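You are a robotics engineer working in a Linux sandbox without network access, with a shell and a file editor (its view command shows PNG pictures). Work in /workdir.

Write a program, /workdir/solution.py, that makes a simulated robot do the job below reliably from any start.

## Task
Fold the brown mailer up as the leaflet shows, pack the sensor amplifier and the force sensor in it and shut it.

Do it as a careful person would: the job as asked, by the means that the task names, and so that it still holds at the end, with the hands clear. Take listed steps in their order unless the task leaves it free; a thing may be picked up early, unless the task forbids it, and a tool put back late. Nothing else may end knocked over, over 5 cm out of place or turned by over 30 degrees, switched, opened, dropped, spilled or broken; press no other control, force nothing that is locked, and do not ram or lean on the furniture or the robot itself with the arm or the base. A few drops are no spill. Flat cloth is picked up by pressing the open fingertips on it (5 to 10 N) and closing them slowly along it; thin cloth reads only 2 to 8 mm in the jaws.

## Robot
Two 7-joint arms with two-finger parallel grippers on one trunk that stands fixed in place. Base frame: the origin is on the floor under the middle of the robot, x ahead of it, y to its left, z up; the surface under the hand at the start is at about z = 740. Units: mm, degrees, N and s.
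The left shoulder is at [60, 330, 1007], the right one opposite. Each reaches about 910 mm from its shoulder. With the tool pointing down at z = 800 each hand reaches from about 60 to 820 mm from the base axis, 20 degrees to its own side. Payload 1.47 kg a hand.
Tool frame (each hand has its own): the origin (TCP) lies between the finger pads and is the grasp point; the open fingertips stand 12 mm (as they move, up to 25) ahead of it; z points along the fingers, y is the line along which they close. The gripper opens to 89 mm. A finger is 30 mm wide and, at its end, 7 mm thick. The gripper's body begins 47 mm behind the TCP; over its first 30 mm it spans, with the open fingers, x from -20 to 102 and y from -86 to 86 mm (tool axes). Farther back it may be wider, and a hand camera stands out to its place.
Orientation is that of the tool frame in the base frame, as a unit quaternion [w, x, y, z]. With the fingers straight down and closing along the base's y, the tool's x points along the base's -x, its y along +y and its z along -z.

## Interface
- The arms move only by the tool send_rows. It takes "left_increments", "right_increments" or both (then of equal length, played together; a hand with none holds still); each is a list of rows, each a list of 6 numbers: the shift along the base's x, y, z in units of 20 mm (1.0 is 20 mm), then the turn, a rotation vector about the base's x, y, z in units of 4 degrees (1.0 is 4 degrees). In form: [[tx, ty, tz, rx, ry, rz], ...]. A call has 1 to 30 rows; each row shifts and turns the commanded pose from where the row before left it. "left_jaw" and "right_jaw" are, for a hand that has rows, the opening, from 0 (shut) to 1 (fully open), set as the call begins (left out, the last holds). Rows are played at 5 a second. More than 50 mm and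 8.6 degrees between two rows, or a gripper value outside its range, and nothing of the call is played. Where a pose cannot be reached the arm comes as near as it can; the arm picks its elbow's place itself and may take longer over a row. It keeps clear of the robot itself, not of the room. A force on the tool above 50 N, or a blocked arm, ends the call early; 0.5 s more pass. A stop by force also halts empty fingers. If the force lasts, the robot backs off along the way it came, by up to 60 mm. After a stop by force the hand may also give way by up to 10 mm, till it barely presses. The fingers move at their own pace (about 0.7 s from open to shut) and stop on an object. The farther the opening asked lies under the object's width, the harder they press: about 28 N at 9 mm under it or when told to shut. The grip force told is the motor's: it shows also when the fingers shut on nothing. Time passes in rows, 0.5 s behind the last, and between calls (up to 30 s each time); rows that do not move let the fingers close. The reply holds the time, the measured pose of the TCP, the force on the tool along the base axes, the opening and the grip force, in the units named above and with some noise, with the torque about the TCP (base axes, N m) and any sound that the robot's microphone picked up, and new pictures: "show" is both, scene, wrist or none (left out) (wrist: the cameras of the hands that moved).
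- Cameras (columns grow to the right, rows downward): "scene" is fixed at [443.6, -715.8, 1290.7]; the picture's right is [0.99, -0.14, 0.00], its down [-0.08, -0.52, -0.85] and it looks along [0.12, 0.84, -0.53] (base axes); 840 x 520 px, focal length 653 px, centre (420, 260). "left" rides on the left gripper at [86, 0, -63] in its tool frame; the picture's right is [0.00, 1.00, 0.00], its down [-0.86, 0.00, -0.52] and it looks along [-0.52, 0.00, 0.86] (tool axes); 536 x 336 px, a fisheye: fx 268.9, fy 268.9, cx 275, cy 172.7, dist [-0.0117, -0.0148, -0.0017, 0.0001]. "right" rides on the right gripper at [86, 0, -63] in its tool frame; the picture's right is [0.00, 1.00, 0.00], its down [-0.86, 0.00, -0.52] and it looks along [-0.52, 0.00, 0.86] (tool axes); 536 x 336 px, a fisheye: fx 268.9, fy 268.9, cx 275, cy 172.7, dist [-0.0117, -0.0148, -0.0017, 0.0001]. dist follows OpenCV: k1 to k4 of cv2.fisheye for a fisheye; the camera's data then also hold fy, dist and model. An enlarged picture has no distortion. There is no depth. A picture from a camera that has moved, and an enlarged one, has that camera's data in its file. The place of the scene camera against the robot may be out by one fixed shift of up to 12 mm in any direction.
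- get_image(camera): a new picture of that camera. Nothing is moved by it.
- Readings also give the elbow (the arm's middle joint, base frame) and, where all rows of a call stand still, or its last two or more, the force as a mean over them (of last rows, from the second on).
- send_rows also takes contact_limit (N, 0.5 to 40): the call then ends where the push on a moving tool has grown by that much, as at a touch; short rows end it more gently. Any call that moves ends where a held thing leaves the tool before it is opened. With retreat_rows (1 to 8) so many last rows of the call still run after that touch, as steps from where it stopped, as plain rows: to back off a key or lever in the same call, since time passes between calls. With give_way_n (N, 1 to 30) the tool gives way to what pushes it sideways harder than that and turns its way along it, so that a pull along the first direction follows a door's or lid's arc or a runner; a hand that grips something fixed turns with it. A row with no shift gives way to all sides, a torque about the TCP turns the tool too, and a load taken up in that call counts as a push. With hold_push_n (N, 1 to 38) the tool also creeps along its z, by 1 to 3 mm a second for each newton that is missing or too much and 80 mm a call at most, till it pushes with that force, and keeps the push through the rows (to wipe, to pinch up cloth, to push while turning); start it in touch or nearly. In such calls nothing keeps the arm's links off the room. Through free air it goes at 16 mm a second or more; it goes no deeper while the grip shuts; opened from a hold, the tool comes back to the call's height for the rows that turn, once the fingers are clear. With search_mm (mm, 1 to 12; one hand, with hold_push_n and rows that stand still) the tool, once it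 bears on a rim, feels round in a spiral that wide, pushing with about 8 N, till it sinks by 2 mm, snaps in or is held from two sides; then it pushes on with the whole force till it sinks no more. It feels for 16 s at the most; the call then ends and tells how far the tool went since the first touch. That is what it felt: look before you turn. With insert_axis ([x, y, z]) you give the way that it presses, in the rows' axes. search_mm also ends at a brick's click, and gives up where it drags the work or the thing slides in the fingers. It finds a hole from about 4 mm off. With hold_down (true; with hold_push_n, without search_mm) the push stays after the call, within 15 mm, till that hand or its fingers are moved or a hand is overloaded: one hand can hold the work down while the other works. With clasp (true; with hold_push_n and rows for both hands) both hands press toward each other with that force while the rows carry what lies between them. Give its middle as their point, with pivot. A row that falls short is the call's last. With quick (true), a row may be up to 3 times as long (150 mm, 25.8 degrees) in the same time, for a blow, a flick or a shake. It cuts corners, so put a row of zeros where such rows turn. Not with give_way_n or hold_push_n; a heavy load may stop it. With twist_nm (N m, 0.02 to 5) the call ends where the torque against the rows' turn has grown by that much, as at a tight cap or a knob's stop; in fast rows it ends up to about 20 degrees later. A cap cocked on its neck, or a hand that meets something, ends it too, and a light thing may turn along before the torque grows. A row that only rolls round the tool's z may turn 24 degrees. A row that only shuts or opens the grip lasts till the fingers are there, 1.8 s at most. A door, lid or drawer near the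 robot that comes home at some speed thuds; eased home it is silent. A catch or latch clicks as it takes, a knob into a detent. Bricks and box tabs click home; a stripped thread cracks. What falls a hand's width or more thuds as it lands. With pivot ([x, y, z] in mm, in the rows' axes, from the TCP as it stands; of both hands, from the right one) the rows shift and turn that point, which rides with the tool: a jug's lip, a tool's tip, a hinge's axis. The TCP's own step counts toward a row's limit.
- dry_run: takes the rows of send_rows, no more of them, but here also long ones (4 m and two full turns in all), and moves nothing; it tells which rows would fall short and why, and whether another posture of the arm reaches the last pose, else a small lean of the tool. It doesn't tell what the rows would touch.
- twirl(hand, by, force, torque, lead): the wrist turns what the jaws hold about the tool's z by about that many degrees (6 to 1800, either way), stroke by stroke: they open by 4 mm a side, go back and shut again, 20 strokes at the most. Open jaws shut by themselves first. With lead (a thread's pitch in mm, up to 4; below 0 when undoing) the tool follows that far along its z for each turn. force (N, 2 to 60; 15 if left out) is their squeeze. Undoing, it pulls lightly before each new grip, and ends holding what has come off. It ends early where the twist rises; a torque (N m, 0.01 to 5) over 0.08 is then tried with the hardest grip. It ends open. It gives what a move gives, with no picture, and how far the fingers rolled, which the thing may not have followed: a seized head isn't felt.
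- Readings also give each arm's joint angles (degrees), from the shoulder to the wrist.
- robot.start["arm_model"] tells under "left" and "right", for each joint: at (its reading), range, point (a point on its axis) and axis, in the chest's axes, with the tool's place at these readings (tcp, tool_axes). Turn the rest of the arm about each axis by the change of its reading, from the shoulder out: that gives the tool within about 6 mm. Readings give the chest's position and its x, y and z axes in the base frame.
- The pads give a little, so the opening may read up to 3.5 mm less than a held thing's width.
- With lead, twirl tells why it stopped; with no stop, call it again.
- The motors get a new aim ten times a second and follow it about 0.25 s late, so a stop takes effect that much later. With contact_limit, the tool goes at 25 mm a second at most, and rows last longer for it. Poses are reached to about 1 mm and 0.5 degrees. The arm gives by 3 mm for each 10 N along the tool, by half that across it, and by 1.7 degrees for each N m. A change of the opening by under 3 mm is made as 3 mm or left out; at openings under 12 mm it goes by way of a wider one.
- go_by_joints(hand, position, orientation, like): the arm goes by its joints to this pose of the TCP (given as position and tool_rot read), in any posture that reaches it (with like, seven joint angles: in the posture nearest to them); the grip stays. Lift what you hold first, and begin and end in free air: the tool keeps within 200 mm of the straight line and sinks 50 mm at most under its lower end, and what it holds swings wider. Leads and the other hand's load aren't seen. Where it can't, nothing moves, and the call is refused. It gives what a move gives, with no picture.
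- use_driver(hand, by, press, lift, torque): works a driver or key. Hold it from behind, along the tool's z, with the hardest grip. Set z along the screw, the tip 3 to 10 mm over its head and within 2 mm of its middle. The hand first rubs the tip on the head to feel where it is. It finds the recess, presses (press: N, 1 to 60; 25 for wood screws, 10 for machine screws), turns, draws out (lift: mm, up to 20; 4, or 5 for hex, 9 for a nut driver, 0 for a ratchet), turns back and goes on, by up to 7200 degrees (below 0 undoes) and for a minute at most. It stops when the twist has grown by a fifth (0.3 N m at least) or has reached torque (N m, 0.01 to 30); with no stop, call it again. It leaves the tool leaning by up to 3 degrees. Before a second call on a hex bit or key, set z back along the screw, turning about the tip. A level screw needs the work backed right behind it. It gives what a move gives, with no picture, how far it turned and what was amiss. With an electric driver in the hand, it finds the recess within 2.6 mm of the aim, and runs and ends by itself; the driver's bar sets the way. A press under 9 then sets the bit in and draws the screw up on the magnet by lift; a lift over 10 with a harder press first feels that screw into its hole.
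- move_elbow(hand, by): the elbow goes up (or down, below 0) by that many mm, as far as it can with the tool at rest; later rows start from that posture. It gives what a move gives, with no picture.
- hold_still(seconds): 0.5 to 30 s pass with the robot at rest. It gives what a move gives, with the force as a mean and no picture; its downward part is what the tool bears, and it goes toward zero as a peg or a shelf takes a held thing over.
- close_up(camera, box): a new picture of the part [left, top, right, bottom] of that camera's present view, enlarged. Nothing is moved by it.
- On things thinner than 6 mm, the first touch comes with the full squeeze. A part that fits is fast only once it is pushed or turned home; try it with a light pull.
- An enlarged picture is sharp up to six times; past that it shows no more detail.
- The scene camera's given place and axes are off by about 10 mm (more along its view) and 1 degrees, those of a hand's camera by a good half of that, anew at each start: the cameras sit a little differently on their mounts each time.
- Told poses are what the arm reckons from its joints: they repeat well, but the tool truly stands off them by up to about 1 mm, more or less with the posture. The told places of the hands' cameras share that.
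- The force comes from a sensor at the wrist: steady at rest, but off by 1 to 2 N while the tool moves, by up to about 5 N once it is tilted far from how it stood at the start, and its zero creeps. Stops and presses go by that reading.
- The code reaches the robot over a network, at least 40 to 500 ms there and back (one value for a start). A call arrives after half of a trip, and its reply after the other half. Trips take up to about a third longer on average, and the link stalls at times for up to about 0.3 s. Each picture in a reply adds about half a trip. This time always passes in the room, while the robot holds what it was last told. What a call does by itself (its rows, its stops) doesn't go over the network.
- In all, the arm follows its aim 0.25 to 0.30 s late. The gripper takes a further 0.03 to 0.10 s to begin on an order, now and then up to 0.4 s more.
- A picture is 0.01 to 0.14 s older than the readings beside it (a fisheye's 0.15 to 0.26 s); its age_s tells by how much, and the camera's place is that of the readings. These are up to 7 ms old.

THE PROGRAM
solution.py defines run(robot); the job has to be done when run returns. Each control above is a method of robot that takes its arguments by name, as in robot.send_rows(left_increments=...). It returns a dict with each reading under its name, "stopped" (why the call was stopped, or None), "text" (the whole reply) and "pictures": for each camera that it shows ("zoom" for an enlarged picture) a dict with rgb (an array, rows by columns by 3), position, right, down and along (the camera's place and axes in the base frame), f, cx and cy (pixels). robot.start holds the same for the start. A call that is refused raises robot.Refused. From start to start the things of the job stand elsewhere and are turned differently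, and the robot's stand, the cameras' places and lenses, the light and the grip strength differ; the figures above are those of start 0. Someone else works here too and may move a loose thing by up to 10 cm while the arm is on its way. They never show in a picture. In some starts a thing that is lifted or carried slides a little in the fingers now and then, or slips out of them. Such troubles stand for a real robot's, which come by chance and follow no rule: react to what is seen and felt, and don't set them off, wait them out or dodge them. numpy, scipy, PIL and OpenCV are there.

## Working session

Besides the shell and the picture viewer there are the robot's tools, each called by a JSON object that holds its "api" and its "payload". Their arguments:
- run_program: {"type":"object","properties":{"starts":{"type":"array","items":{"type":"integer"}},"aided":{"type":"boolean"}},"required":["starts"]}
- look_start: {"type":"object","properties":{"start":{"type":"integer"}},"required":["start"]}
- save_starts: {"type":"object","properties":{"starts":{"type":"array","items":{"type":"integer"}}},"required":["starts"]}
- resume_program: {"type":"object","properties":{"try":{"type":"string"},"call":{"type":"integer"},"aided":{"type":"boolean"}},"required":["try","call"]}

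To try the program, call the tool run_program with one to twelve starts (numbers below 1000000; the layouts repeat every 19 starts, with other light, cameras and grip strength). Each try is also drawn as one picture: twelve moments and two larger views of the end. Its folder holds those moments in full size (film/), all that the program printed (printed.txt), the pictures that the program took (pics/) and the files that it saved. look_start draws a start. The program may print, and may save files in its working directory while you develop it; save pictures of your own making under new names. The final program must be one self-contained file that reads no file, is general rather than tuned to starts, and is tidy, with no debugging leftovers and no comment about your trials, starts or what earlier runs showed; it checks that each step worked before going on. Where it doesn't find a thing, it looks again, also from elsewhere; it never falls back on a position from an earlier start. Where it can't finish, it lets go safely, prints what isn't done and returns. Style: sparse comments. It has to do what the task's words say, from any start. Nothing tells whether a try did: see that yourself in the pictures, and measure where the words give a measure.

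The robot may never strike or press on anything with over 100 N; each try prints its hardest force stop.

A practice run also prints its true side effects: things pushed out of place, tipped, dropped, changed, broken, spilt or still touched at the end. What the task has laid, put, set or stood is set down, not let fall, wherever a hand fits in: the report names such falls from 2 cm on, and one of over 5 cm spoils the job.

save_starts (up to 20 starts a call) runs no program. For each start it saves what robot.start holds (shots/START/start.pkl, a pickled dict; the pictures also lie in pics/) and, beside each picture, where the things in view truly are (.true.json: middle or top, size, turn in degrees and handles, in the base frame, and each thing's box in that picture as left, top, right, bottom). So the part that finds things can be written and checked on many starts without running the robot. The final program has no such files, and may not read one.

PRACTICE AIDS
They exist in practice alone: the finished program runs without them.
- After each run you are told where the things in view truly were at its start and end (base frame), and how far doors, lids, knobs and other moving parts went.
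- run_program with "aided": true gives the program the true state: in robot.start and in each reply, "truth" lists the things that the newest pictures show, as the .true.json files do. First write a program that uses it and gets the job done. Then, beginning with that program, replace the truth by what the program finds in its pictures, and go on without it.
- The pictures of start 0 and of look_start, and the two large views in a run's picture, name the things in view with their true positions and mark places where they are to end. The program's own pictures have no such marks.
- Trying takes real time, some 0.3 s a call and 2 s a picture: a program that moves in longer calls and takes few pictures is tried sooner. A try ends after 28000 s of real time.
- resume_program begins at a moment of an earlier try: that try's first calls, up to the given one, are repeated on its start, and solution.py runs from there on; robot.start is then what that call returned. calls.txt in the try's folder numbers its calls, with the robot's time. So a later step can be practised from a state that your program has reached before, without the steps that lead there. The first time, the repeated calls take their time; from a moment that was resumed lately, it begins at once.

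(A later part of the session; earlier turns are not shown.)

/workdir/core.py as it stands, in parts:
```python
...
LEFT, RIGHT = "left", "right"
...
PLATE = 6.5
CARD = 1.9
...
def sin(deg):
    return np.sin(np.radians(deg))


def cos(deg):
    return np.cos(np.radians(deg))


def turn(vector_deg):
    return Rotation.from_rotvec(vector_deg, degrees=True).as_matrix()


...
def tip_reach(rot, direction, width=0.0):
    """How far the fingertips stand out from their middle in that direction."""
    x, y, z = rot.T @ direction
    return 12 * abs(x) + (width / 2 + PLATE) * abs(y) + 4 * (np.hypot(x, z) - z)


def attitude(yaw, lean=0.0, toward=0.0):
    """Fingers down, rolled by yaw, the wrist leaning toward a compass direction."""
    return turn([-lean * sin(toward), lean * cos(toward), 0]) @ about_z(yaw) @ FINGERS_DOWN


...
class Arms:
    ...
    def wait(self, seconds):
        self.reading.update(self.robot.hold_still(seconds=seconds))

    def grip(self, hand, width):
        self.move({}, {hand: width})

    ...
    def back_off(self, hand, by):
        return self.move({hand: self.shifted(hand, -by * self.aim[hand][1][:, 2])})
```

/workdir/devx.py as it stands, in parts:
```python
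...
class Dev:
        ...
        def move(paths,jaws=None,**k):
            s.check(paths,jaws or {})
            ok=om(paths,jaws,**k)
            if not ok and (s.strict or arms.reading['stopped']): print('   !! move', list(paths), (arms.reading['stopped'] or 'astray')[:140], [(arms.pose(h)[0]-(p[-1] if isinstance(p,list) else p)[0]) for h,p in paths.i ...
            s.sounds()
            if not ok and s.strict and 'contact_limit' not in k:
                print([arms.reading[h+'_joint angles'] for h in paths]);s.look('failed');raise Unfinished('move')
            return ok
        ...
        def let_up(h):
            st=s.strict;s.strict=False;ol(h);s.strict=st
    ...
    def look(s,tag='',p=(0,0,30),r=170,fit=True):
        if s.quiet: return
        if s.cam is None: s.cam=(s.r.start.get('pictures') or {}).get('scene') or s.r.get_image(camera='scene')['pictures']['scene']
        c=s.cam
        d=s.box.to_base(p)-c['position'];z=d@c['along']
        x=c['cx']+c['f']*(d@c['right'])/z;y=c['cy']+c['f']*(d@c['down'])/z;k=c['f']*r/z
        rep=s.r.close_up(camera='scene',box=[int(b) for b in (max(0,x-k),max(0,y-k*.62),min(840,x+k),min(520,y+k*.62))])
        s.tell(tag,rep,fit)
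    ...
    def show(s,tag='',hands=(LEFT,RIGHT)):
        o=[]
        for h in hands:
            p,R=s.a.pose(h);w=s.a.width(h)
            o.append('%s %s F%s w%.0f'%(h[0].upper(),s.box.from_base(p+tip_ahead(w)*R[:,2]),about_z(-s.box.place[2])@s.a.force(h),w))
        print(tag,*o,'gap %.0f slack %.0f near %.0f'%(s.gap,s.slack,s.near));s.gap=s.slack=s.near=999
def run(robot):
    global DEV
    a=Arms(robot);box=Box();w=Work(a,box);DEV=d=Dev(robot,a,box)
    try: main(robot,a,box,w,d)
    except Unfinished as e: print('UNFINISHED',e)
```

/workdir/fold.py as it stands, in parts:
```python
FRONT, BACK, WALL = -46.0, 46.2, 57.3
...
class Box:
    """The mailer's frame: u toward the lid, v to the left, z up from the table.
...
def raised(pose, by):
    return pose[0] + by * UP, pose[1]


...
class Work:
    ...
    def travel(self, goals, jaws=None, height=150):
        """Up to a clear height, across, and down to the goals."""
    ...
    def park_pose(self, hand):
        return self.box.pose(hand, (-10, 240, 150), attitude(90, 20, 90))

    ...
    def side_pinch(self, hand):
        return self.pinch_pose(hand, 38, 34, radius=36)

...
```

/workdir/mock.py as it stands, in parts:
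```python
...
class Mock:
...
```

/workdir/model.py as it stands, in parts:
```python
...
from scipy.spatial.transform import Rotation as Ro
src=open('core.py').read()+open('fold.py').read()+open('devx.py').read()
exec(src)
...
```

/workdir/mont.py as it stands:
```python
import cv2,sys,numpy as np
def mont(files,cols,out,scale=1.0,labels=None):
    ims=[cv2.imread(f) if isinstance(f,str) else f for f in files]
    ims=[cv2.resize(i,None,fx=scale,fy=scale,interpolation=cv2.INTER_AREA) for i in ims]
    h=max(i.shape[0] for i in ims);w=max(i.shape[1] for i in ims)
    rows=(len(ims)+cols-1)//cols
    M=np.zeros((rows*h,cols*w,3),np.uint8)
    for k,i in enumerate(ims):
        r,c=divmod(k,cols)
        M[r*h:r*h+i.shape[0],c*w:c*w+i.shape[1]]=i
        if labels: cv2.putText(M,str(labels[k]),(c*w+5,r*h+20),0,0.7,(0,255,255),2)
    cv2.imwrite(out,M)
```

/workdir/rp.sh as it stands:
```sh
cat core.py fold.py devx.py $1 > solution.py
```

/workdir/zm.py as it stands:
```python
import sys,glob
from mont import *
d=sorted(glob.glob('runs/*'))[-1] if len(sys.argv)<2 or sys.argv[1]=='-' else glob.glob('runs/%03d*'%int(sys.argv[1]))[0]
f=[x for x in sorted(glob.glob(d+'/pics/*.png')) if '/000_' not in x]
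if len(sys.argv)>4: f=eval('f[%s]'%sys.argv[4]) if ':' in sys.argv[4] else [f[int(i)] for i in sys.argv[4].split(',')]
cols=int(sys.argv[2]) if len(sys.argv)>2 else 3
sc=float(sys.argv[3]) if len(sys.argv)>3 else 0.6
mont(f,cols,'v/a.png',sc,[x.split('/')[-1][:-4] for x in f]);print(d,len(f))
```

{"api": "resume_program", "payload": {"try": "027_start11", "call": 83, "aided": true}}

```text
start 11: the program ran to its end; ended at 290 s after 82 calls; force stops 0; side effects: none; picture: runs/030_start11/film.png
truly, at the start (base frame, mm): brown mailer middle [491.0, -58.0, 741.0], turned -91.0 degrees; sensor amplifier middle [613.0, 186.0, 748.0], turned 150.0 degrees; brown mailer inside top [495.0, -58.0, 742.0], turned -91.0 degrees; force sensor middle [622.0, -273.0, 749.0], turned -30.0 degrees; brown mailer right inner wall middle [488.0, -230.0, 741.0], turned to -0.0 degrees (shut 90.0, open 0.0); brown mailer right wall top middle [489.0, -199.0, 741.0], turned to -0.0 degrees (shut 90.0, open 0.0); brown mailer right back ear middle [563.0, -158.0, 741.0], turned to 0.0 degrees (shut 90.0, open 0.0); holder base middle [578.0, 550.0, 806.0], turned -90.0 degrees; brown mailer right lid wing middle [639.0, -154.0, 741.0], turned to 0.0 degrees (shut 90.0, open 0.0); brown mailer right outer wall middle [489.0, -168.0, 741.0], turned to -0.0 degrees (shut 90.0, open 0.0); brown mailer right front ear middle [416.0, -155.0, 741.0], turned to -0.0 degrees (shut 90.0, open 0.0); brown mailer back wall middle [566.0, -59.0, 741.0], turned to -0.0 degrees (shut 90.0, open 0.0); brown mailer lid middle [640.0, -61.0, 741.0], turned to -0.0 degrees (shut 90.0, open 0.0); brown mailer tuck flap middle [711.0, -62.0, 741.0], turned to -0.0 degrees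 (shut 90.0, open 0.0); red bridge middle [528.0, 380.0, 745.0], turned -75.0 degrees; brown mailer front wall middle [416.0, -57.0, 741.0], turned to 0.0 degrees (shut 90.0, open 0.0)
truly, at the end (base frame, mm): brown mailer middle [468.0, -52.0, 741.0], turned -91.0 degrees; sensor amplifier middle [474.0, -20.0, 750.0], turned 180.0 degrees; brown mailer inside top [472.0, -52.0, 742.0], turned -91.0 degrees; force sensor middle [469.0, -78.0, 751.0], turned -29.0 degrees; brown mailer right lid wing middle [544.0, -147.0, 839.0], turned to 0.3 degrees (shut 90.0, open 0.0); brown mailer left lid wing middle [547.0, 41.0, 839.0], turned to 0.0 degrees (shut 90.0, open 0.0); brown mailer right wall top middle [466.0, -130.0, 799.0], turned to 87.6 degrees (shut 90.0, open 0.0); brown mailer left wall top middle [469.0, 27.0, 799.0], turned to 89.7 degrees (shut 90.0, open 0.0); brown mailer right outer wall middle [466.0, -133.0, 770.0], turned to 89.5 degrees (shut 90.0, open 0.0); brown mailer left outer wall middle [469.0, 29.0, 770.0], turned to 89.5 degrees (shut 90.0, open 0.0); brown mailer right inner wall middle [466.0, -128.0, 771.0], turned to 91.7 degrees (shut 90.0, open 0.0); brown mailer right front ear middle [440.0, -130.0, 768.0], turned to 89.4 degrees (shut 90.0, open 0.0); brown mailer right back ear middle [502.0, -131.0, 773.0], turned to 89.2 degrees (shut 90.0, open 0.0); brown mailer left inner wall middle [469.0, 24.0, 771.0], turned to 89.6 degrees (shut 90.0, open 0.0); brown mailer left back ear middle [505.0, 26.0, 773.0], turned to 89.2 degrees (shut 90.0, open 0.0); brown mailer left front ear middle [443.0, 27.0, 768.0], turned to 89.4 degrees (shut 90.0, open 0.0)
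truly, parts that move: brown mailer right inner wall turns from 90 (shut) to 0 (open) degrees: -0 at the start, -0 to 106.9 on the way, 91.7 at the end; brown mailer right wall top turns from 90 (shut) to 0 (open) degrees: -0 at the start, -0 to 88.7 on the way, 87.6 at the end; brown mailer right back ear turns from 90 (shut) to 0 (open) degrees: 0 at the start, 0 to 143.2 on the way, 89.2 at the end; brown mailer right lid wing turns from 90 (shut) to 0 (open) degrees: 0 at the start, 0 to 0.3 on the way, 0.3 at the end; brown mailer right outer wall turns from 90 (shut) to 0 (open) degrees: -0 at the start, -0 to 90.6 on the way, 89.5 at the end; brown mailer right front ear turns from 90 (shut) to 0 (open) degrees: -0 at the start, -1.1 to 146.2 on the way, 89.4 at the end; brown mailer back wall turns from 90 (shut) to 0 (open) degrees: -0 at the start, -0 to 76.5 on the way, 72 at the end; brown mailer lid turns from 90 (shut) to 0 (open) degrees: -0 at the start, -0.1 to -0 on the way, -0.1 at the end
89 Rinner 92 Router 90 Rtop 88 front 90 | d [ 0.6 -1.  -0.1] 
over L [ 3.1 63.3 49.5] F[0.1 0.1 0.4] w56 R [-45.5 -38.6  36.8] F[ 1.7 -0.6  2.3] w2 gap 38 slack 289 near 430
over | Lbe 89 Lfe 89 Linner 10 Louter 90 Ltop 82 Rbe 89 Rfe 89 Rinner 92 Router 90 Rtop 88 front 90 | d [ 0.6 -1.  -0.1] 
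    ['heard: click']
shut L [ 1.8 76.7  7.1] F[-6.2 12.2 33.4] w6 R [-45.8 -39.1  36.7] F[ 2.4 -3.3  1.4] w2 gap 23 slack 237 near 423
strip L [-2.7 78.  61.5] F[-5.6  5.4 23.9] w0 R [-45.9 -38.4  36.9] F[ 2.2 -0.6  1.5] w2 gap 28 slack 238 near 420
open | Lfe 89 Linner 90 Louter 90 Ltop 90 Rbe 89 Rfe 89 Rinner 92 Router 90 Rtop 88 back 72 front 90 | d [-0.2 -0.4 -0.3] 
walls | Lbe 89 Lfe 89 Linner 90 Louter 90 Ltop 90 Rtop 88 back 72 front 90 | d [ 0.5 -0.7 -0.3] 
grasp L [142.6 237.4   8.3] F[ 0.3 -0.1 -0.1] w42 R [  -9.5 -239.2  149.3] F[ 0.6 -0.6 -0.2] w22 gap 30 slack 187 near 390
above L [ 5.8 31.1 87.4] F[ 0.3  0.1 -1. ] w42 R [  -9.4 -239.4  149.1] F[ 0.7 -0.4 -0.3] w22 gap 999 slack 191 near 416
   !! move ['left'] stopped in row 2 (left hand): the force on the tool changed by as much as was asked; the commanded pose now lies on the row's line, as far a [array([ 0.5, -0.2,  3.5])] 
    ["stopped in row 2 (left hand): the force on the tool changed by as much as was asked; the commanded pose now lies on the row's line, as far a"]
set L [ 6.3 30.8 10.4] F[ 0.  -0.2 -0.3] w42 R [  -9.4 -239.5  149.1] F[ 0.6 -0.5 -0.4] w22 gap 999 slack 211 near 420
packed | Lbe 89 Lfe 89 Linner 90 Louter 90 Ltop 90 Rinner 92 Rtop 88 back 72 front 90 | d [-3.1  3.5 -1.7] 
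grasp L [ -9.7 240.3 150.9] F[ 0.  -0.1 -0.2] w47 R [ 161.7 -219.8    7.6] F[ 0.2 -0.1  0.7] w50 gap 999 slack 191 near 420
above L [ -9.7 240.1 150.9] F[ 0.2  0.2 -0.2] w47 R [  3.5 -28.1  85.7] F[ 0.6 -0.4 -0.7] w50 gap 999 slack 199 near 406
   !! move ['right'] stopped in row 2 (right hand): the force on the tool changed by as much as was asked; the commanded pose now lies on the row's line, as far  [array([-0.1, -0.3,  5. ])] 
    ["stopped in row 2 (right hand): the force on the tool changed by as much as was asked; the commanded pose now lies on the row's line, as far "]
set L [ -9.7 240.1 151. ] F[-0.   0.1 -0.3] w47 R [  2.8 -28.3  12. ] F[ 0.1  0.1 -0.7] w50 gap 999 slack 278 near 414
packed | Linner 90 Ltop 90 Rbe 89 Rfe 89 Rinner 92 Router 90 Rtop 88 back 72 front 90 | d [-0.  -3.4  0.8] 
end | Lbe 89 Lfe 89 Linner 90 Louter 90 Ltop 90 Rbe 89 Rfe 89 Rinner 92 Router 90 Rtop 88 | d [-0.1 -0.1 -0. ]
```

```bash
cd /workdir; python3 zm.py 30 3 0.6 -3:; tail -3 runs/030*/calls.txt; head -9 runs/030*/printed.txt | cut -c1-150
```

```text
runs/030_start11 3
163 286.2 s close_up
164 290.0 s send_rows
165 290.2 s close_up
go | Lbe 81 Lfe 84 Rbe 82 Rfe 84 back 75 front 90 | d [ 0.4 -1.   0.1] 
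half L [-46.5  37.9  36.7] F[ 0.2  0.3 -0.1] w2 R [   0.8 -124.6   85.5] F[ 1.7 -0.3 -1.1] w0 gap 999 slack 272 near 424
half | Lbe 81 Lfe 84 Rbe 82 Rfe 88 Rinner 6 Router 62 Rtop 6 back 75 front 90 | d [-0.4  0.  -0.1] tilt 1
over L [-46.2  37.7  36.9] F[ 0.4 -0.4 -0.4] w2 R [  2.8 -64.1  49.6] F[ 0.4 -0.1  1.1] w56 gap 38 slack 318 near 431
over | Lbe 81 Lfe 84 Rbe 90 Rfe 90 Rinner 23 Router 90 Rtop 70 back 74 front 90 | d [-0.2  0.  -0. ] 
    ['heard: click']
shut L [-45.6  39.3  36.8] F[ 0.9  2.9 -0.8] w2 R [  2.5 -76.5   8.6] F[-6.8 -8.8 34.1] w6 gap 23 slack 296 near 423
strip L [-46.1  38.3  36.6] F[ 1.1  1.7 -2.3] w2 R [ -2.4 -77.6  61.6] F[-5.2 -5.4 24.9] w0 gap 28 slack 296 near 420
open | Lbe 81 Lfe 84 Rbe 89 Rfe 89 Rinner 92 Router 90 Rtop 88 back 72 front 90 | d [-0.4  0.  -0.1] 
```

View /workdir/v/a.png

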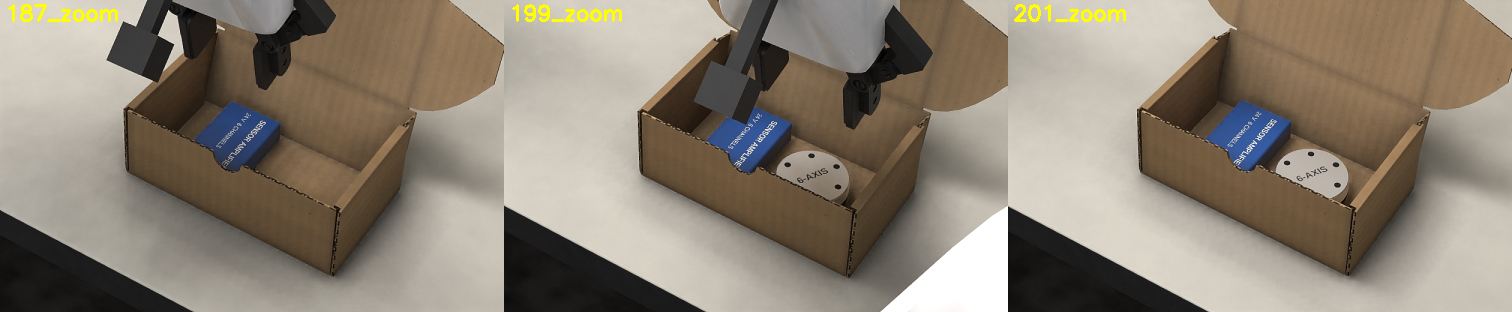

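```bash
cd /workdir && cat > lid.py <<'E'
LID, WING, TUCK = 89.8, 72.4, 52.0


def lid_frame(back, lid=0.0):
    """The lid's hinge point, and its axes: the outer normal, v, and along the lid."""
    return np.array([BACK + 58 * cos(back), 0, CARD / 2 + 58 * sin(back)]), turn([0, 90 - back - lid, 0])


class Lid:
    def __init__(self, work):
        self.work, self.arms, self.box = work, work.arms, work.box
        self.back, self.lid = 82, 0

    def pose(self, hand, along, v, inside, rot, width=0.0, finger=0):
        origin, axes = lid_frame(self.back, self.lid)
        return self.box.pose(hand, origin + axes @ [-inside, v, along], axes @ rot, width, finger)

    def pinch_wing(self, hand):
        rot = attitude(90, 70, 90)
        self.work.travel({hand: self.pose(hand, 75, 140, -10, rot, 70)}, {hand: 70})
        self.arms.move({hand: self.pose(hand, 50, 62, -10, rot, 70)})
        self.arms.move({hand: self.pose(hand, 50, 62, 0, rot)}, {hand: 0})
        self.arms.wait(0.5)

    def fold_wing(self, hand, angle, approach=True):
        arms, rot = self.arms, attitude(90, 65, 90)
        reach = tip_reach(rot, [0, -1, 0], 0) - 0 * PLATE

        def pose(out, inside, width=50):
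            return self.pose(hand, 54, WING + out + reach, inside, rot, width, 1)

        if approach:
            self.work.travel({hand: pose(70, -40)}, {hand: 50}, 120)
        arms.move({hand: [pose(70, -40)] + [pose(*p) for p in ((25, -35), (25, -14), (27, 7), (19, 24), (1, 30), (-16, 30), (-26, 27))]}, {hand: 50}, step=20)
        DEV.show('w'); DEV.look('w', (50, 0, 100), fit=False)
        inside = 26 * np.tan(np.radians(180 - angle)) + 1.1
        arms.move({hand: pose(-26, inside, inside + 1)}, {hand: inside + 1})
        arms.wait(5)
        DEV.show('wing'); DEV.look('wing', (50, 0, 100), fit=False)
        arms.move({hand: pose(-24, 32)}, {hand: 50})
        arms.move({hand: [pose(-5, 32), pose(70, 32)]}, step=20)
        DEV.look('wing rest', (50, 0, 100), fit=False)

    def fold_tuck(self, hand, v=25):
        rot = attitude(90)

        def pose(out, inside, width=50):
            return self.pose(hand, LID + out, v, inside, rot, width, 1)

        self.work.travel({hand: pose(75, -35)}, {hand: 50}, 220)
        self.arms.move({hand: [pose(*p) for p in ((28, -35), (28, -14), (29, 7), (20, 25), (1, 33), (-12, 34))]}, step=20)
        self.arms.move({hand: pose(-12, 34, 35)}, {hand: 35})
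        DEV.show('tuck'); DEV.look('tuck', (50, 0, 100), fit=False)


E
echo 'cat core.py fold.py lid.py devx.py $1 > solution.py' > rp.sh
sed -i "s/open('fold.py').read()+/open('fold.py').read()+open('lid.py').read()+/" model.py; sed -i "s/^WING=\[/WINGP=[/; s/m(WING)/m(WINGP)/" model.py
cat > e10.py <<'E'
def main(robot,a,box,w,d):
    box.place=np.array([468.3,-51.5,-1.]);d.look('go')
    L=Lid(w)
    L.pinch_wing(RIGHT);d.show('pinch');d.look('pinch',(50,0,100),fit=False)
    L.fold_wing(LEFT,150)
    L.fold_tuck(LEFT)
    a.grip(RIGHT,50);a.back_off(RIGHT,85);d.look('released',(50,0,100),fit=False)
    L.fold_wing(RIGHT,150,False)
E
sh rp.sh e10.py; cat > mk.py <<'E'
import sys,mock,importlib.util,numpy as np
sp=importlib.util.spec_from_file_location('sol','solution.py');m=importlib.util.module_from_spec(sp);sp.loader.exec_module(m)
m.Dev.tell=lambda *a:None
r=mock.Mock(11)
from scipy.spatial.transform import Rotation as Ro
b=m.Box();b.place=np.array([470,-50,0.])
for h in m.SIDE:
    p,R=m.Work(None,b).park_pose(h);x,y,z,w=Ro.from_matrix(R).as_quat();r.s[h+'_position']=r.start[h+'_position']=list(p);r.s[h+'_tool_rot']=r.start[h+'_tool_rot']=[w,x,y,z]
m.run(r)
E
python3 mk.py
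```

```text
pinch L [-12.6 245.5 161.4] F[-1. -0.  0.] w89 R [ 61.2 -62.  107.9] F[-1. -0.  0.] w0 gap 999 slack 210 near 460
w L [ 59.8  51.8 112.1] F[-1. -0.  0.] w50 R [ 61.2 -62.  107.9] F[-1. -0.  0.] w0 gap 999 slack 156 near 460
wing L [ 54.3  51.8 112.9] F[-1. -0.  0.] w17 R [ 61.2 -62.  107.9] F[-1. -0.  0.] w0 gap 999 slack 223 near 544
tuck L [ 48.8  25.  137.7] F[-1. -0.  0.] w35 R [ 61.2 -62.  107.9] F[-1. -0.  0.] w0 gap 32 slack -9 near 544
w L [ 48.8  25.  137.7] F[-1. -0.  0.] w35 R [ 59.8 -51.8 112.1] F[-1. -0.  0.] w50 gap 10 slack 156 near 535
wing L [ 48.8  25.  137.7] F[-1. -0.  0.] w35 R [ 54.3 -51.8 112.9] F[-1. -0.  0.] w17 gap 13 slack 240 near 533
```

```bash
cd /workdir && python3 - <<'E'
s=open('lid.py').read()
s=s.replace("def fold_tuck(self, hand, v=25):\n        rot = attitude(90)","def fold_tuck(self, hand, v=30):\n        rot = attitude(90, 15, 90)")
s=s.replace("""        self.work.travel({hand: pose(75, -35)}, {hand: 50}, 220)
""","""        self.arms.move({hand: [self.pose(hand, LID + 10, 140, 0, rot, 50, 1), self.pose(hand, LID + 28, 120, -35, rot, 50, 1)]}, {hand: 50})
""")
s=s.replace("def pose(out, inside, width=50):\n            return self.pose(hand, LID + out, v,","def pose(out, inside, width=50):\n            return self.pose(hand, LID + out + 3, v,")
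open('lid.py','w').write(s)
E
sh rp.sh e10.py; python3 mk.py
```

```text
pinch L [-12.6 245.5 161.4] F[-1. -0.  0.] w89 R [ 61.2 -62.  107.9] F[-1. -0.  0.] w0 gap 999 slack 210 near 460
w L [ 59.8  51.8 112.1] F[-1. -0.  0.] w50 R [ 61.2 -62.  107.9] F[-1. -0.  0.] w0 gap 999 slack 156 near 460
wing L [ 54.3  51.8 112.9] F[-1. -0.  0.] w17 R [ 61.2 -62.  107.9] F[-1. -0.  0.] w0 gap 999 slack 223 near 544
tuck L [ 49.2  30.  140.7] F[-1. -0.  0.] w35 R [ 61.2 -62.  107.9] F[-1. -0.  0.] w0 gap 66 slack 50 near 544
w L [ 49.2  30.  140.7] F[-1. -0.  0.] w35 R [ 59.8 -51.8 112.1] F[-1. -0.  0.] w50 gap 42 slack 156 near 535
wing L [ 49.2  30.  140.7] F[-1. -0.  0.] w35 R [ 54.3 -51.8 112.9] F[-1. -0.  0.] w17 gap 44 slack 240 near 533
```

{"api": "resume_program", "payload": {"try": "030_start11", "call": 164, "aided": true}}

```text
start 11: the program ran to its end; ended at 338 s after 31 calls; force stops 0; side effects: mailer flap is still touched; picture: runs/031_start11/film.png
truly, at the start (base frame, mm): brown mailer middle [491.0, -58.0, 741.0], turned -91.0 degrees; sensor amplifier middle [613.0, 186.0, 748.0], turned 150.0 degrees; brown mailer inside top [495.0, -58.0, 742.0], turned -91.0 degrees; force sensor middle [622.0, -273.0, 749.0], turned -30.0 degrees; brown mailer right inner wall middle [488.0, -230.0, 741.0], turned to -0.0 degrees (shut 90.0, open 0.0); brown mailer right wall top middle [489.0, -199.0, 741.0], turned to -0.0 degrees (shut 90.0, open 0.0); brown mailer right back ear middle [563.0, -158.0, 741.0], turned to 0.0 degrees (shut 90.0, open 0.0); holder base middle [578.0, 550.0, 806.0], turned -90.0 degrees; brown mailer right lid wing middle [639.0, -154.0, 741.0], turned to 0.0 degrees (shut 90.0, open 0.0);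 brown mailer right outer wall middle [489.0, -168.0, 741.0], turned to -0.0 degrees (shut 90.0, open 0.0); brown mailer right front ear middle [416.0, -155.0, 741.0], turned to -0.0 degrees (shut 90.0, open 0.0); brown mailer back wall middle [566.0, -59.0, 741.0], turned to -0.0 degrees (shut 90.0, open 0.0); brown mailer lid middle [640.0, -61.0, 741.0], turned to -0.0 degrees (shut 90.0, open 0.0); brown mailer tuck flap middle [711.0, -62.0, 741.0], turned to -0.0 degrees (shut 90.0, open 0.0); red bridge middle [528.0, 380.0, 745.0], turned -75.0 degrees; brown mailer front wall middle [416.0, -57.0, 741.0], turned to 0.0 degrees (shut 90.0, open 0.0)
truly, at the end (base frame, mm): brown mailer middle [428.0, -26.0, 741.0], turned -114.0 degrees; sensor amplifier middle [445.0, 8.0, 750.0], turned 152.0 degrees; brown mailer inside top [432.0, -28.0, 742.0], turned -114.0 degrees; force sensor middle [413.0, -40.0, 751.0], turned -61.0 degrees; brown mailer tuck flap middle [485.0, -52.0, 880.0], turned to 111.2 degrees (shut 90.0, open 0.0); brown mailer left lid wing middle [509.0, 18.0, 845.0], turned to 87.5 degrees (shut 90.0, open 0.0); brown mailer lid middle [498.0, -57.0, 839.0], turned to 2.6 degrees (shut 90.0, open 0.0); brown mailer right lid wing middle [459.0, -143.0, 840.0], turned to 1.4 degrees (shut 90.0, open 0.0); brown mailer left wall top middle [460.0, 46.0, 799.0], turned to 89.6 degrees (shut 90.0, open 0.0); brown mailer left back ear middle [493.0, 31.0, 773.0], turned to 89.2 degrees (shut 90.0, open 0.0); brown mailer back wall middle [478.0, -49.0, 769.0], turned to 71.7 degrees (shut 90.0, open 0.0); brown mailer left inner wall middle [459.0, 43.0, 771.0], turned to 89.6 degrees (shut 90.0, open 0.0); brown mailer left outer wall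 middle [461.0, 48.0, 770.0], turned to 89.5 degrees (shut 90.0, open 0.0); brown mailer right back ear middle [428.0, -113.0, 773.0], turned to 89.2 degrees (shut 90.0, open 0.0); brown mailer left front ear middle [436.0, 56.0, 768.0], turned to 89.4 degrees (shut 90.0, open 0.0); brown mailer right wall top middle [396.0, -98.0, 799.0], turned to 87.5 degrees (shut 90.0, open 0.0)
truly, parts that move: brown mailer right inner wall turns from 90 (shut) to 0 (open) degrees: -0 at the start, -0 to 106.9 on the way, 91.8 at the end; brown mailer right wall top turns from 90 (shut) to 0 (open) degrees: -0 at the start, -0 to 88.7 on the way, 87.5 at the end; brown mailer right back ear turns from 90 (shut) to 0 (open) degrees: 0 at the start, 0 to 91.4 on the way, 89.2 at the end; brown mailer right lid wing turns from 90 (shut) to 0 (open) degrees: 0 at the start, 0 to 1.7 on the way, 1.4 at the end; brown mailer right outer wall turns from 90 (shut) to 0 (open) degrees: -0 at the start, -0 to 90.6 on the way, 89.5 at the end; brown mailer right front ear turns from 90 (shut) to 0 (open) degrees: -0 at the start, -0 to 90.5 on the way, 89.4 at the end; brown mailer back wall turns from 90 (shut) to 0 (open) degrees: -0 at the start, -0 to 74.7 on the way, 71.7 at the end; brown mailer lid turns from 90 (shut) to 0 (open) degrees: -0 at the start, -0.1 to 10.2 on the way, 2.6 at the end
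go | Lbe 89 Lfe 89 Linner 90 Louter 90 Ltop 90 Rbe 89 Rfe 89 Rinner 92 Router 90 Rtop 88 | d [-0.6 -0.5 -0. ] 
pinch L [ -6.3 243.9 150.9] F[0.3 0.1 0. ] w47 R [ 60.9 -60.8 109.6] F[ 2.8 -0.1  1.5] w2 gap 999 slack 211 near 453
pinch | Lbe 89 Rbe 89 Rfe 89 Rinner 92 Router 90 Rtop 88 back 72 front 90 lid 10 | d [-11.7  -0.3   0.2] 
w L [ 58.9  51.1 111.7] F[0.1 0.3 0. ] w50 R [ 60.6 -60.8 109.5] F[ 2.1 -0.4  1.7] w2 gap 999 slack 157 near 468
w | Lbe 89 Linner 90 Louter 90 Ltop 90 Lwing 136 Rbe 89 Rinner 92 Router 90 Rtop 88 lid 10 | d [-12.   -0.3   0.4] 
wing L [ 54.8  52.1 113.6] F[0.1 0.4 0. ] w17 R [ 60.8 -61.1 109.5] F[ 2.3 -0.8  1.6] w2 gap 999 slack 223 near 543
wing | Lbe 89 Linner 90 Louter 90 Ltop 90 Lwing 151 Rbe 89 Rinner 92 Router 90 Rtop 88 lid 10 | d [-11.3   0.    0. ] 
wing rest | Lbe 89 Ltop 90 Lwing 88 Rbe 89 Rfe 89 Rinner 92 Router 90 Rtop 88 back 72 lid 10 | d [-11.7  -0.2   0.2] 
tuck L [ 48.8  30.  141.2] F[0.9 0.1 1.7] w35 R [ 60.1 -60.4 109.3] F[ 1.7 -0.1  1.9] w2 gap 66 slack 51 near 544
tuck | Lbe 89 Ltop 90 Lwing 88 Rbe 89 Rfe 89 Rinner 92 Router 90 Rtop 88 back 72 lid 10 tuck 108 | d [-12.8  -0.1   1.1] 
released | Lbe 89 Linner 90 Louter 90 Ltop 90 Lwing 88 Rbe 89 Router 90 Rtop 88 back 72 lid 10 tuck 108 | d [-12.7  -0.5   1. ] 
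w L [ 48.8  29.8 141.2] F[ 0.1 -0.6  1.4] w35 R [ 59.3 -51.8 112.7] F[ 2.3 -0.7 -1.5] w50 gap 42 slack 157 near 535
w | Lbe 89 Linner 90 Ltop 90 Lwing 88 Rbe 89 Rinner 92 Router 90 Rtop 88 back 72 lid 3 tuck 111 | d [-38.6  23.  -20.8] 
wing L [ 48.8  29.9 141.2] F[ 0.  -0.4  1.6] w35 R [ 54.2 -51.7 112.9] F[ 2.2 -0.6 -1.6] w17 gap 44 slack 241 near 533
wing | Lbe 89 Linner 90 Ltop 90 Lwing 88 Rbe 89 Rinner 92 Router 90 Rtop 88 back 72 lid 3 tuck 111 | d [-38.6  23.  -20.8] 
wing rest | Lbe 89 Lfe 89 Linner 90 Louter 90 Ltop 90 Lwing 88 Rbe 89 Rtop 88 back 72 lid 3 tuck 111 | d [-39.7  26.1 -23.1]
```

```bash
cd /workdir && cat > e8.py <<'E'
def main(robot,a,box,w,d):
    box.place=np.array([468.3,-51.5,-1.]);d.look('go');d.strict=False
    w.travel({LEFT:raised(w.side_pinch(LEFT),45)},{LEFT:30},100);a.move({LEFT:w.side_pinch(LEFT)},step=20);a.grip(LEFT,0)
    rot=attitude(90,60,80)
    P=lambda u,v:box.pose(RIGHT,(u,v,45),rot)
    w.travel({RIGHT:P(100,150)},{RIGHT:0},60);a.move({RIGHT:P(90,50)})
    for u in (74,71,68,65,62,59,56,53):
        a.move({RIGHT:P(u,50)},step=3);d.show('u',[RIGHT]);d.look('b',(50,0,40),fit=False)
    a.wait(3)
    a.move({RIGHT:P(80,50)},step=5);d.look('rel',(50,0,40),fit=False);a.wait(3);d.look('rel',(50,0,40),fit=False)
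E
sh rp.sh e8.py
```

```text
(no output)
```

{"api": "resume_program", "payload": {"try": "030_start11", "call": 164, "aided": true}}

```text
start 11: the program ran to its end; ended at 326 s after 28 calls; force stops 1, the hardest at 52 N; side effects: mailer front is still touched; mailer right dust is still touched; picture: runs/032_start11/film.png
truly, at the start (base frame, mm): brown mailer middle [491.0, -58.0, 741.0], turned -91.0 degrees; sensor amplifier middle [613.0, 186.0, 748.0], turned 150.0 degrees; brown mailer inside top [495.0, -58.0, 742.0], turned -91.0 degrees; force sensor middle [622.0, -273.0, 749.0], turned -30.0 degrees; brown mailer right inner wall middle [488.0, -230.0, 741.0], turned to -0.0 degrees (shut 90.0, open 0.0); brown mailer right wall top middle [489.0, -199.0, 741.0], turned to -0.0 degrees (shut 90.0, open 0.0); brown mailer right back ear middle [563.0, -158.0, 741.0], turned to 0.0 degrees (shut 90.0, open 0.0); holder base middle [578.0, 550.0, 806.0], turned -90.0 degrees; brown mailer right lid wing middle [639.0, -154.0, 741.0], turned to 0.0 degrees (shut 90.0, open 0.0); brown mailer right outer wall middle [489.0, -168.0, 741.0], turned to -0.0 degrees (shut 90.0, open 0.0); brown mailer right front ear middle [416.0, -155.0, 741.0], turned to -0.0 degrees (shut 90.0, open 0.0); brown mailer back wall middle [566.0, -59.0, 741.0], turned to -0.0 degrees (shut 90.0, open 0.0); brown mailer lid middle [640.0, -61.0, 741.0], turned to -0.0 degrees (shut 90.0, open 0.0); brown mailer tuck flap middle [711.0, -62.0, 741.0], turned to -0.0 degrees (shut 90.0, open 0.0); red bridge middle [528.0, 380.0, 745.0], turned -75.0 degrees; brown mailer front wall middle [416.0, -57.0, 741.0], turned to 0.0 degrees (shut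 90.0, open 0.0)
truly, at the end (base frame, mm): brown mailer middle [459.0, -33.0, 741.0], turned -89.0 degrees; sensor amplifier middle [463.0, -3.0, 750.0], turned -179.0 degrees; brown mailer inside top [463.0, -33.0, 742.0], turned -89.0 degrees; force sensor middle [459.0, -62.0, 751.0], turned -29.0 degrees; brown mailer left front ear middle [431.0, 45.0, 768.0], turned to 89.4 degrees (shut 90.0, open 0.0); brown mailer right lid wing middle [535.0, -125.0, 840.0], turned to 7.0 degrees (shut 90.0, open 0.0); brown mailer left wall top middle [457.0, 45.0, 799.0], turned to 81.1 degrees (shut 90.0, open 0.0); brown mailer left inner wall middle [457.0, 43.0, 771.0], turned to 98.2 degrees (shut 90.0, open 0.0); brown mailer front wall middle [414.0, -34.0, 769.0], turned to 91.2 degrees (shut 90.0, open 0.0); brown mailer left outer wall middle [457.0, 48.0, 770.0], turned to 89.6 degrees (shut 90.0, open 0.0); brown mailer right back ear middle [496.0, -111.0, 773.0], turned to 89.8 degrees (shut 90.0, open 0.0); brown mailer left back ear middle [492.0, 46.0, 773.0], turned to 89.8 degrees (shut 90.0, open 0.0); brown mailer right wall top middle [461.0, -112.0, 799.0], turned to 81.0 degrees (shut 90.0, open 0.0); brown mailer right outer wall middle [461.0, -114.0, 770.0], turned to 89.6 degrees (shut 90.0, open 0.0); brown mailer right inner wall middle [461.0, -109.0, 771.0], turned to 98.2 degrees (shut 90.0, open 0.0); brown mailer lid middle [535.0, -31.0, 839.0], turned to -1.3 degrees (shut 90.0, open 0.0)
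truly, parts that move: brown mailer right inner wall turns from 90 (shut) to 0 (open) degrees: -0 at the start, -0 to 98.2 on the way, 98.2 at the end; brown mailer right wall top turns from 90 (shut) to 0 (open) degrees: -0 at the start, -0 to 87.5 on the way, 81 at the end; brown mailer right back ear turns from 90 (shut) to 0 (open) degrees: 0 at the start, 0 to 90 on the way, 89.8 at the end; brown mailer right lid wing turns from 90 (shut) to 0 (open) degrees: 0 at the start, 0 to 24.4 on the way, 7 at the end; brown mailer right outer wall turns from 90 (shut) to 0 (open) degrees: -0 at the start, -0 to 89.6 on the way, 89.6 at the end; brown mailer right front ear turns from 90 (shut) to 0 (open) degrees: -0 at the start, -0 to 89.4 on the way, 89.4 at the end; brown mailer back wall turns from 90 (shut) to 0 (open) degrees: -0 at the start, -0 to 72 on the way, 71.9 at the end; brown mailer lid turns from 90 (shut) to 0 (open) degrees: -0 at the start, -3.1 to 6.6 on the way, -1.3 at the end
r 92 Router 90 Rtop 88 Rwing 24 front 91 | d [2.3 9.3 4. ] 
u R [ 79.2 -55.5  50.6] F[ 21.2 -21.2  22.7] w0 gap 999 slack 194 near 574
b | Lbe 89 Lfe 89 Linner 90 Louter 90 Ltop 89 Rbe 89 Rinner 92 Router 90 Rtop 88 Rwing 24 front 91 lid -2 | d [0.3 9.9 3.1] 
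   !! move ['right'] stopped in row 5 (right hand): the arm was blocked; the commanded pose is now the measured one [array([ 7.7, -5.6,  5.4])] 
    ['stops so far: 1', 'stopped in row 5 (right hand): the arm was blocked; the commanded pose is now the measured one']
u R [ 76.2 -55.2  50.6] F[ 2.2 -2.7 -1.2] w0 gap 999 slack 197 near 571
b | Lbe 90 Lfe 89 Linner 94 Louter 90 Ltop 86 Rbe 90 Rinner 94 Router 90 Rtop 86 Rwing 23 front 91 lid -2 | d [-1.7 12.   2.2] 
    ['stops so far: 1']
u R [ 72.5 -55.7  50.2] F[10.6 -8.1  5.3] w0 gap 999 slack 200 near 568
b | Lbe 90 Lfe 89 Linner 94 Louter 90 Ltop 86 Rbe 90 Rinner 94 Router 90 Rtop 86 Rwing 23 front 91 lid -2 | d [-4.7 12.7  1.9] 
    ['stops so far: 1']
u R [ 70.  -55.   49.8] F[ 17.8 -13.8  13.3] w0 gap 999 slack 203 near 565
b | Lbe 90 Lfe 89 Linner 94 Louter 90 Ltop 86 Rbe 90 Rinner 94 Router 90 Rtop 86 Rwing 23 front 91 lid -2 | d [-6.4 13.3  1.2] 
    ['stops so far: 1']
u R [ 66.6 -54.5  49.7] F[ 25.4 -17.5  20.6] w0 gap 999 slack 206 near 562
b | Lbe 90 Lfe 89 Linner 94 Louter 90 Ltop 85 Rbe 90 Rinner 94 Router 90 Rtop 85 Rwing 23 front 91 lid -3 | d [-8.7 14.3  1.1] 
    ['stops so far: 1']
u R [ 63.2 -54.3  49.4] F[ 31.6 -22.5  27.4] w0 gap 999 slack 209 near 559
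b | Lbe 90 Lfe 89 Linner 96 Louter 90 Ltop 83 Rbe 90 Rinner 96 Router 90 Rtop 83 Rwing 23 front 91 lid -3 | d [-11.4  15.    0.9] 
   !! move ['right'] stopped in row 3 (right hand): the force on the tool passed its limit at 52 N (the readings are from after the stop); the commanded pose is  [array([ 9.5, -4.6,  4.3])] 
    ['stops so far: 2, the hardest at 52 N', 'stopped in row 3 (right hand): the force on the tool passed its limit at 52 N (the readings are from after the stop); the commanded pose is ']
u R [ 62.9 -54.3  49.5] F[ 3.2 -2.3 -1.7] w0 gap 999 slack 212 near 556
b | Lbe 90 Lfe 89 Linner 98 Louter 90 Ltop 81 Rbe 90 Rinner 98 Router 90 Rtop 81 Rwing 19 front 91 | d [-11.4  15.7   0.8] 
    ['stops so far: 2, the hardest at 52 N']
rel | Lbe 90 Lfe 89 Linner 98 Louter 90 Ltop 81 Rbe 90 Rinner 98 Router 90 Rtop 81 Rwing 6 front 91 | d [-8.7 18.7  2.2] 
rel | Lbe 90 Lfe 89 Linner 98 Louter 90 Ltop 81 Rbe 90 Rinner 98 Router 90 Rtop 81 Rwing 7 front 91 | d [-8.7 18.7  2.2]
```

```bash
cd /workdir
sed -n 28,46p runs/026*/calls.txt | tr '\n' ';'; cat > e8.py <<'E'
def main(robot,a,box,w,d):
    box.place=np.array([470,-50,0.]);hand=RIGHT;v=40
    def pose(a):
        lean = np.interp(a, [0, 90, 145], [0, 10, 20])
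        span = BACK - FRONT - np.interp(a, [30, 70], [0, 0.7])
        hinge = np.array([BACK - span * cos(a), v, CARD / 2 + span * sin(a)])
        return box.pose(hand, hinge + 30 * np.array([sin(lean), 0, cos(lean)]), attitude(90, lean, 0))
    a.move({hand: [pose(x) for x in np.linspace(8, 140, 16)]})
    d.strict=False
    for x in (142,144,146,148,150):
        a.move({hand:pose(x)});a.wait(0.5);d.show('%d'%x,[hand]);d.look('swing',(90,0,40),fit=False);print(a.reading['right_ft_torque'])
    a.wait(30);d.look('swing',(90,0,40),fit=False)
    a.move({hand: [pose(x) for x in np.linspace(150, 90, 7)[1:]]})
    a.let_up(LEFT);a.back_off(LEFT,90)
    a.move({hand: [pose(x) for x in np.linspace(80, 0, 9)]})
    d.look('down',(0,0,50))
    rot=attitude(0,56,90)
    P=lambda u,v:box.pose(LEFT,(u,v,95),rot)
    a.move({LEFT:[P(130,160),P(120,85),P(58,85)]});a.wait(1);d.look('push',(0,0,50));a.move({LEFT:P(120,85)},step=15);d.look('rest',(0,0,50));a.wait(10);d.look('rest',(0,0,50))
E
sh rp.sh e8.py
```

```text
28 49.6 s send_rows;29 50.9 s send_rows;30 51.1 s close_up;31 53.5 s send_rows;32 54.6 s send_rows;33 56.2 s send_rows;34 57.5 s send_rows;35 61.4 s send_rows;36 72.1 s hold_still;37 72.3 s close_up;38 74.3 s send_rows;39 75.6 s send_rows;40 76.9 s send_rows;41 79.5 s send_rows;42 79.7 s close_up;43 81.9 s send_rows;44 83.0 s send_rows;45 84.5 s send_rows;46 85.8 s send_rows;
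```

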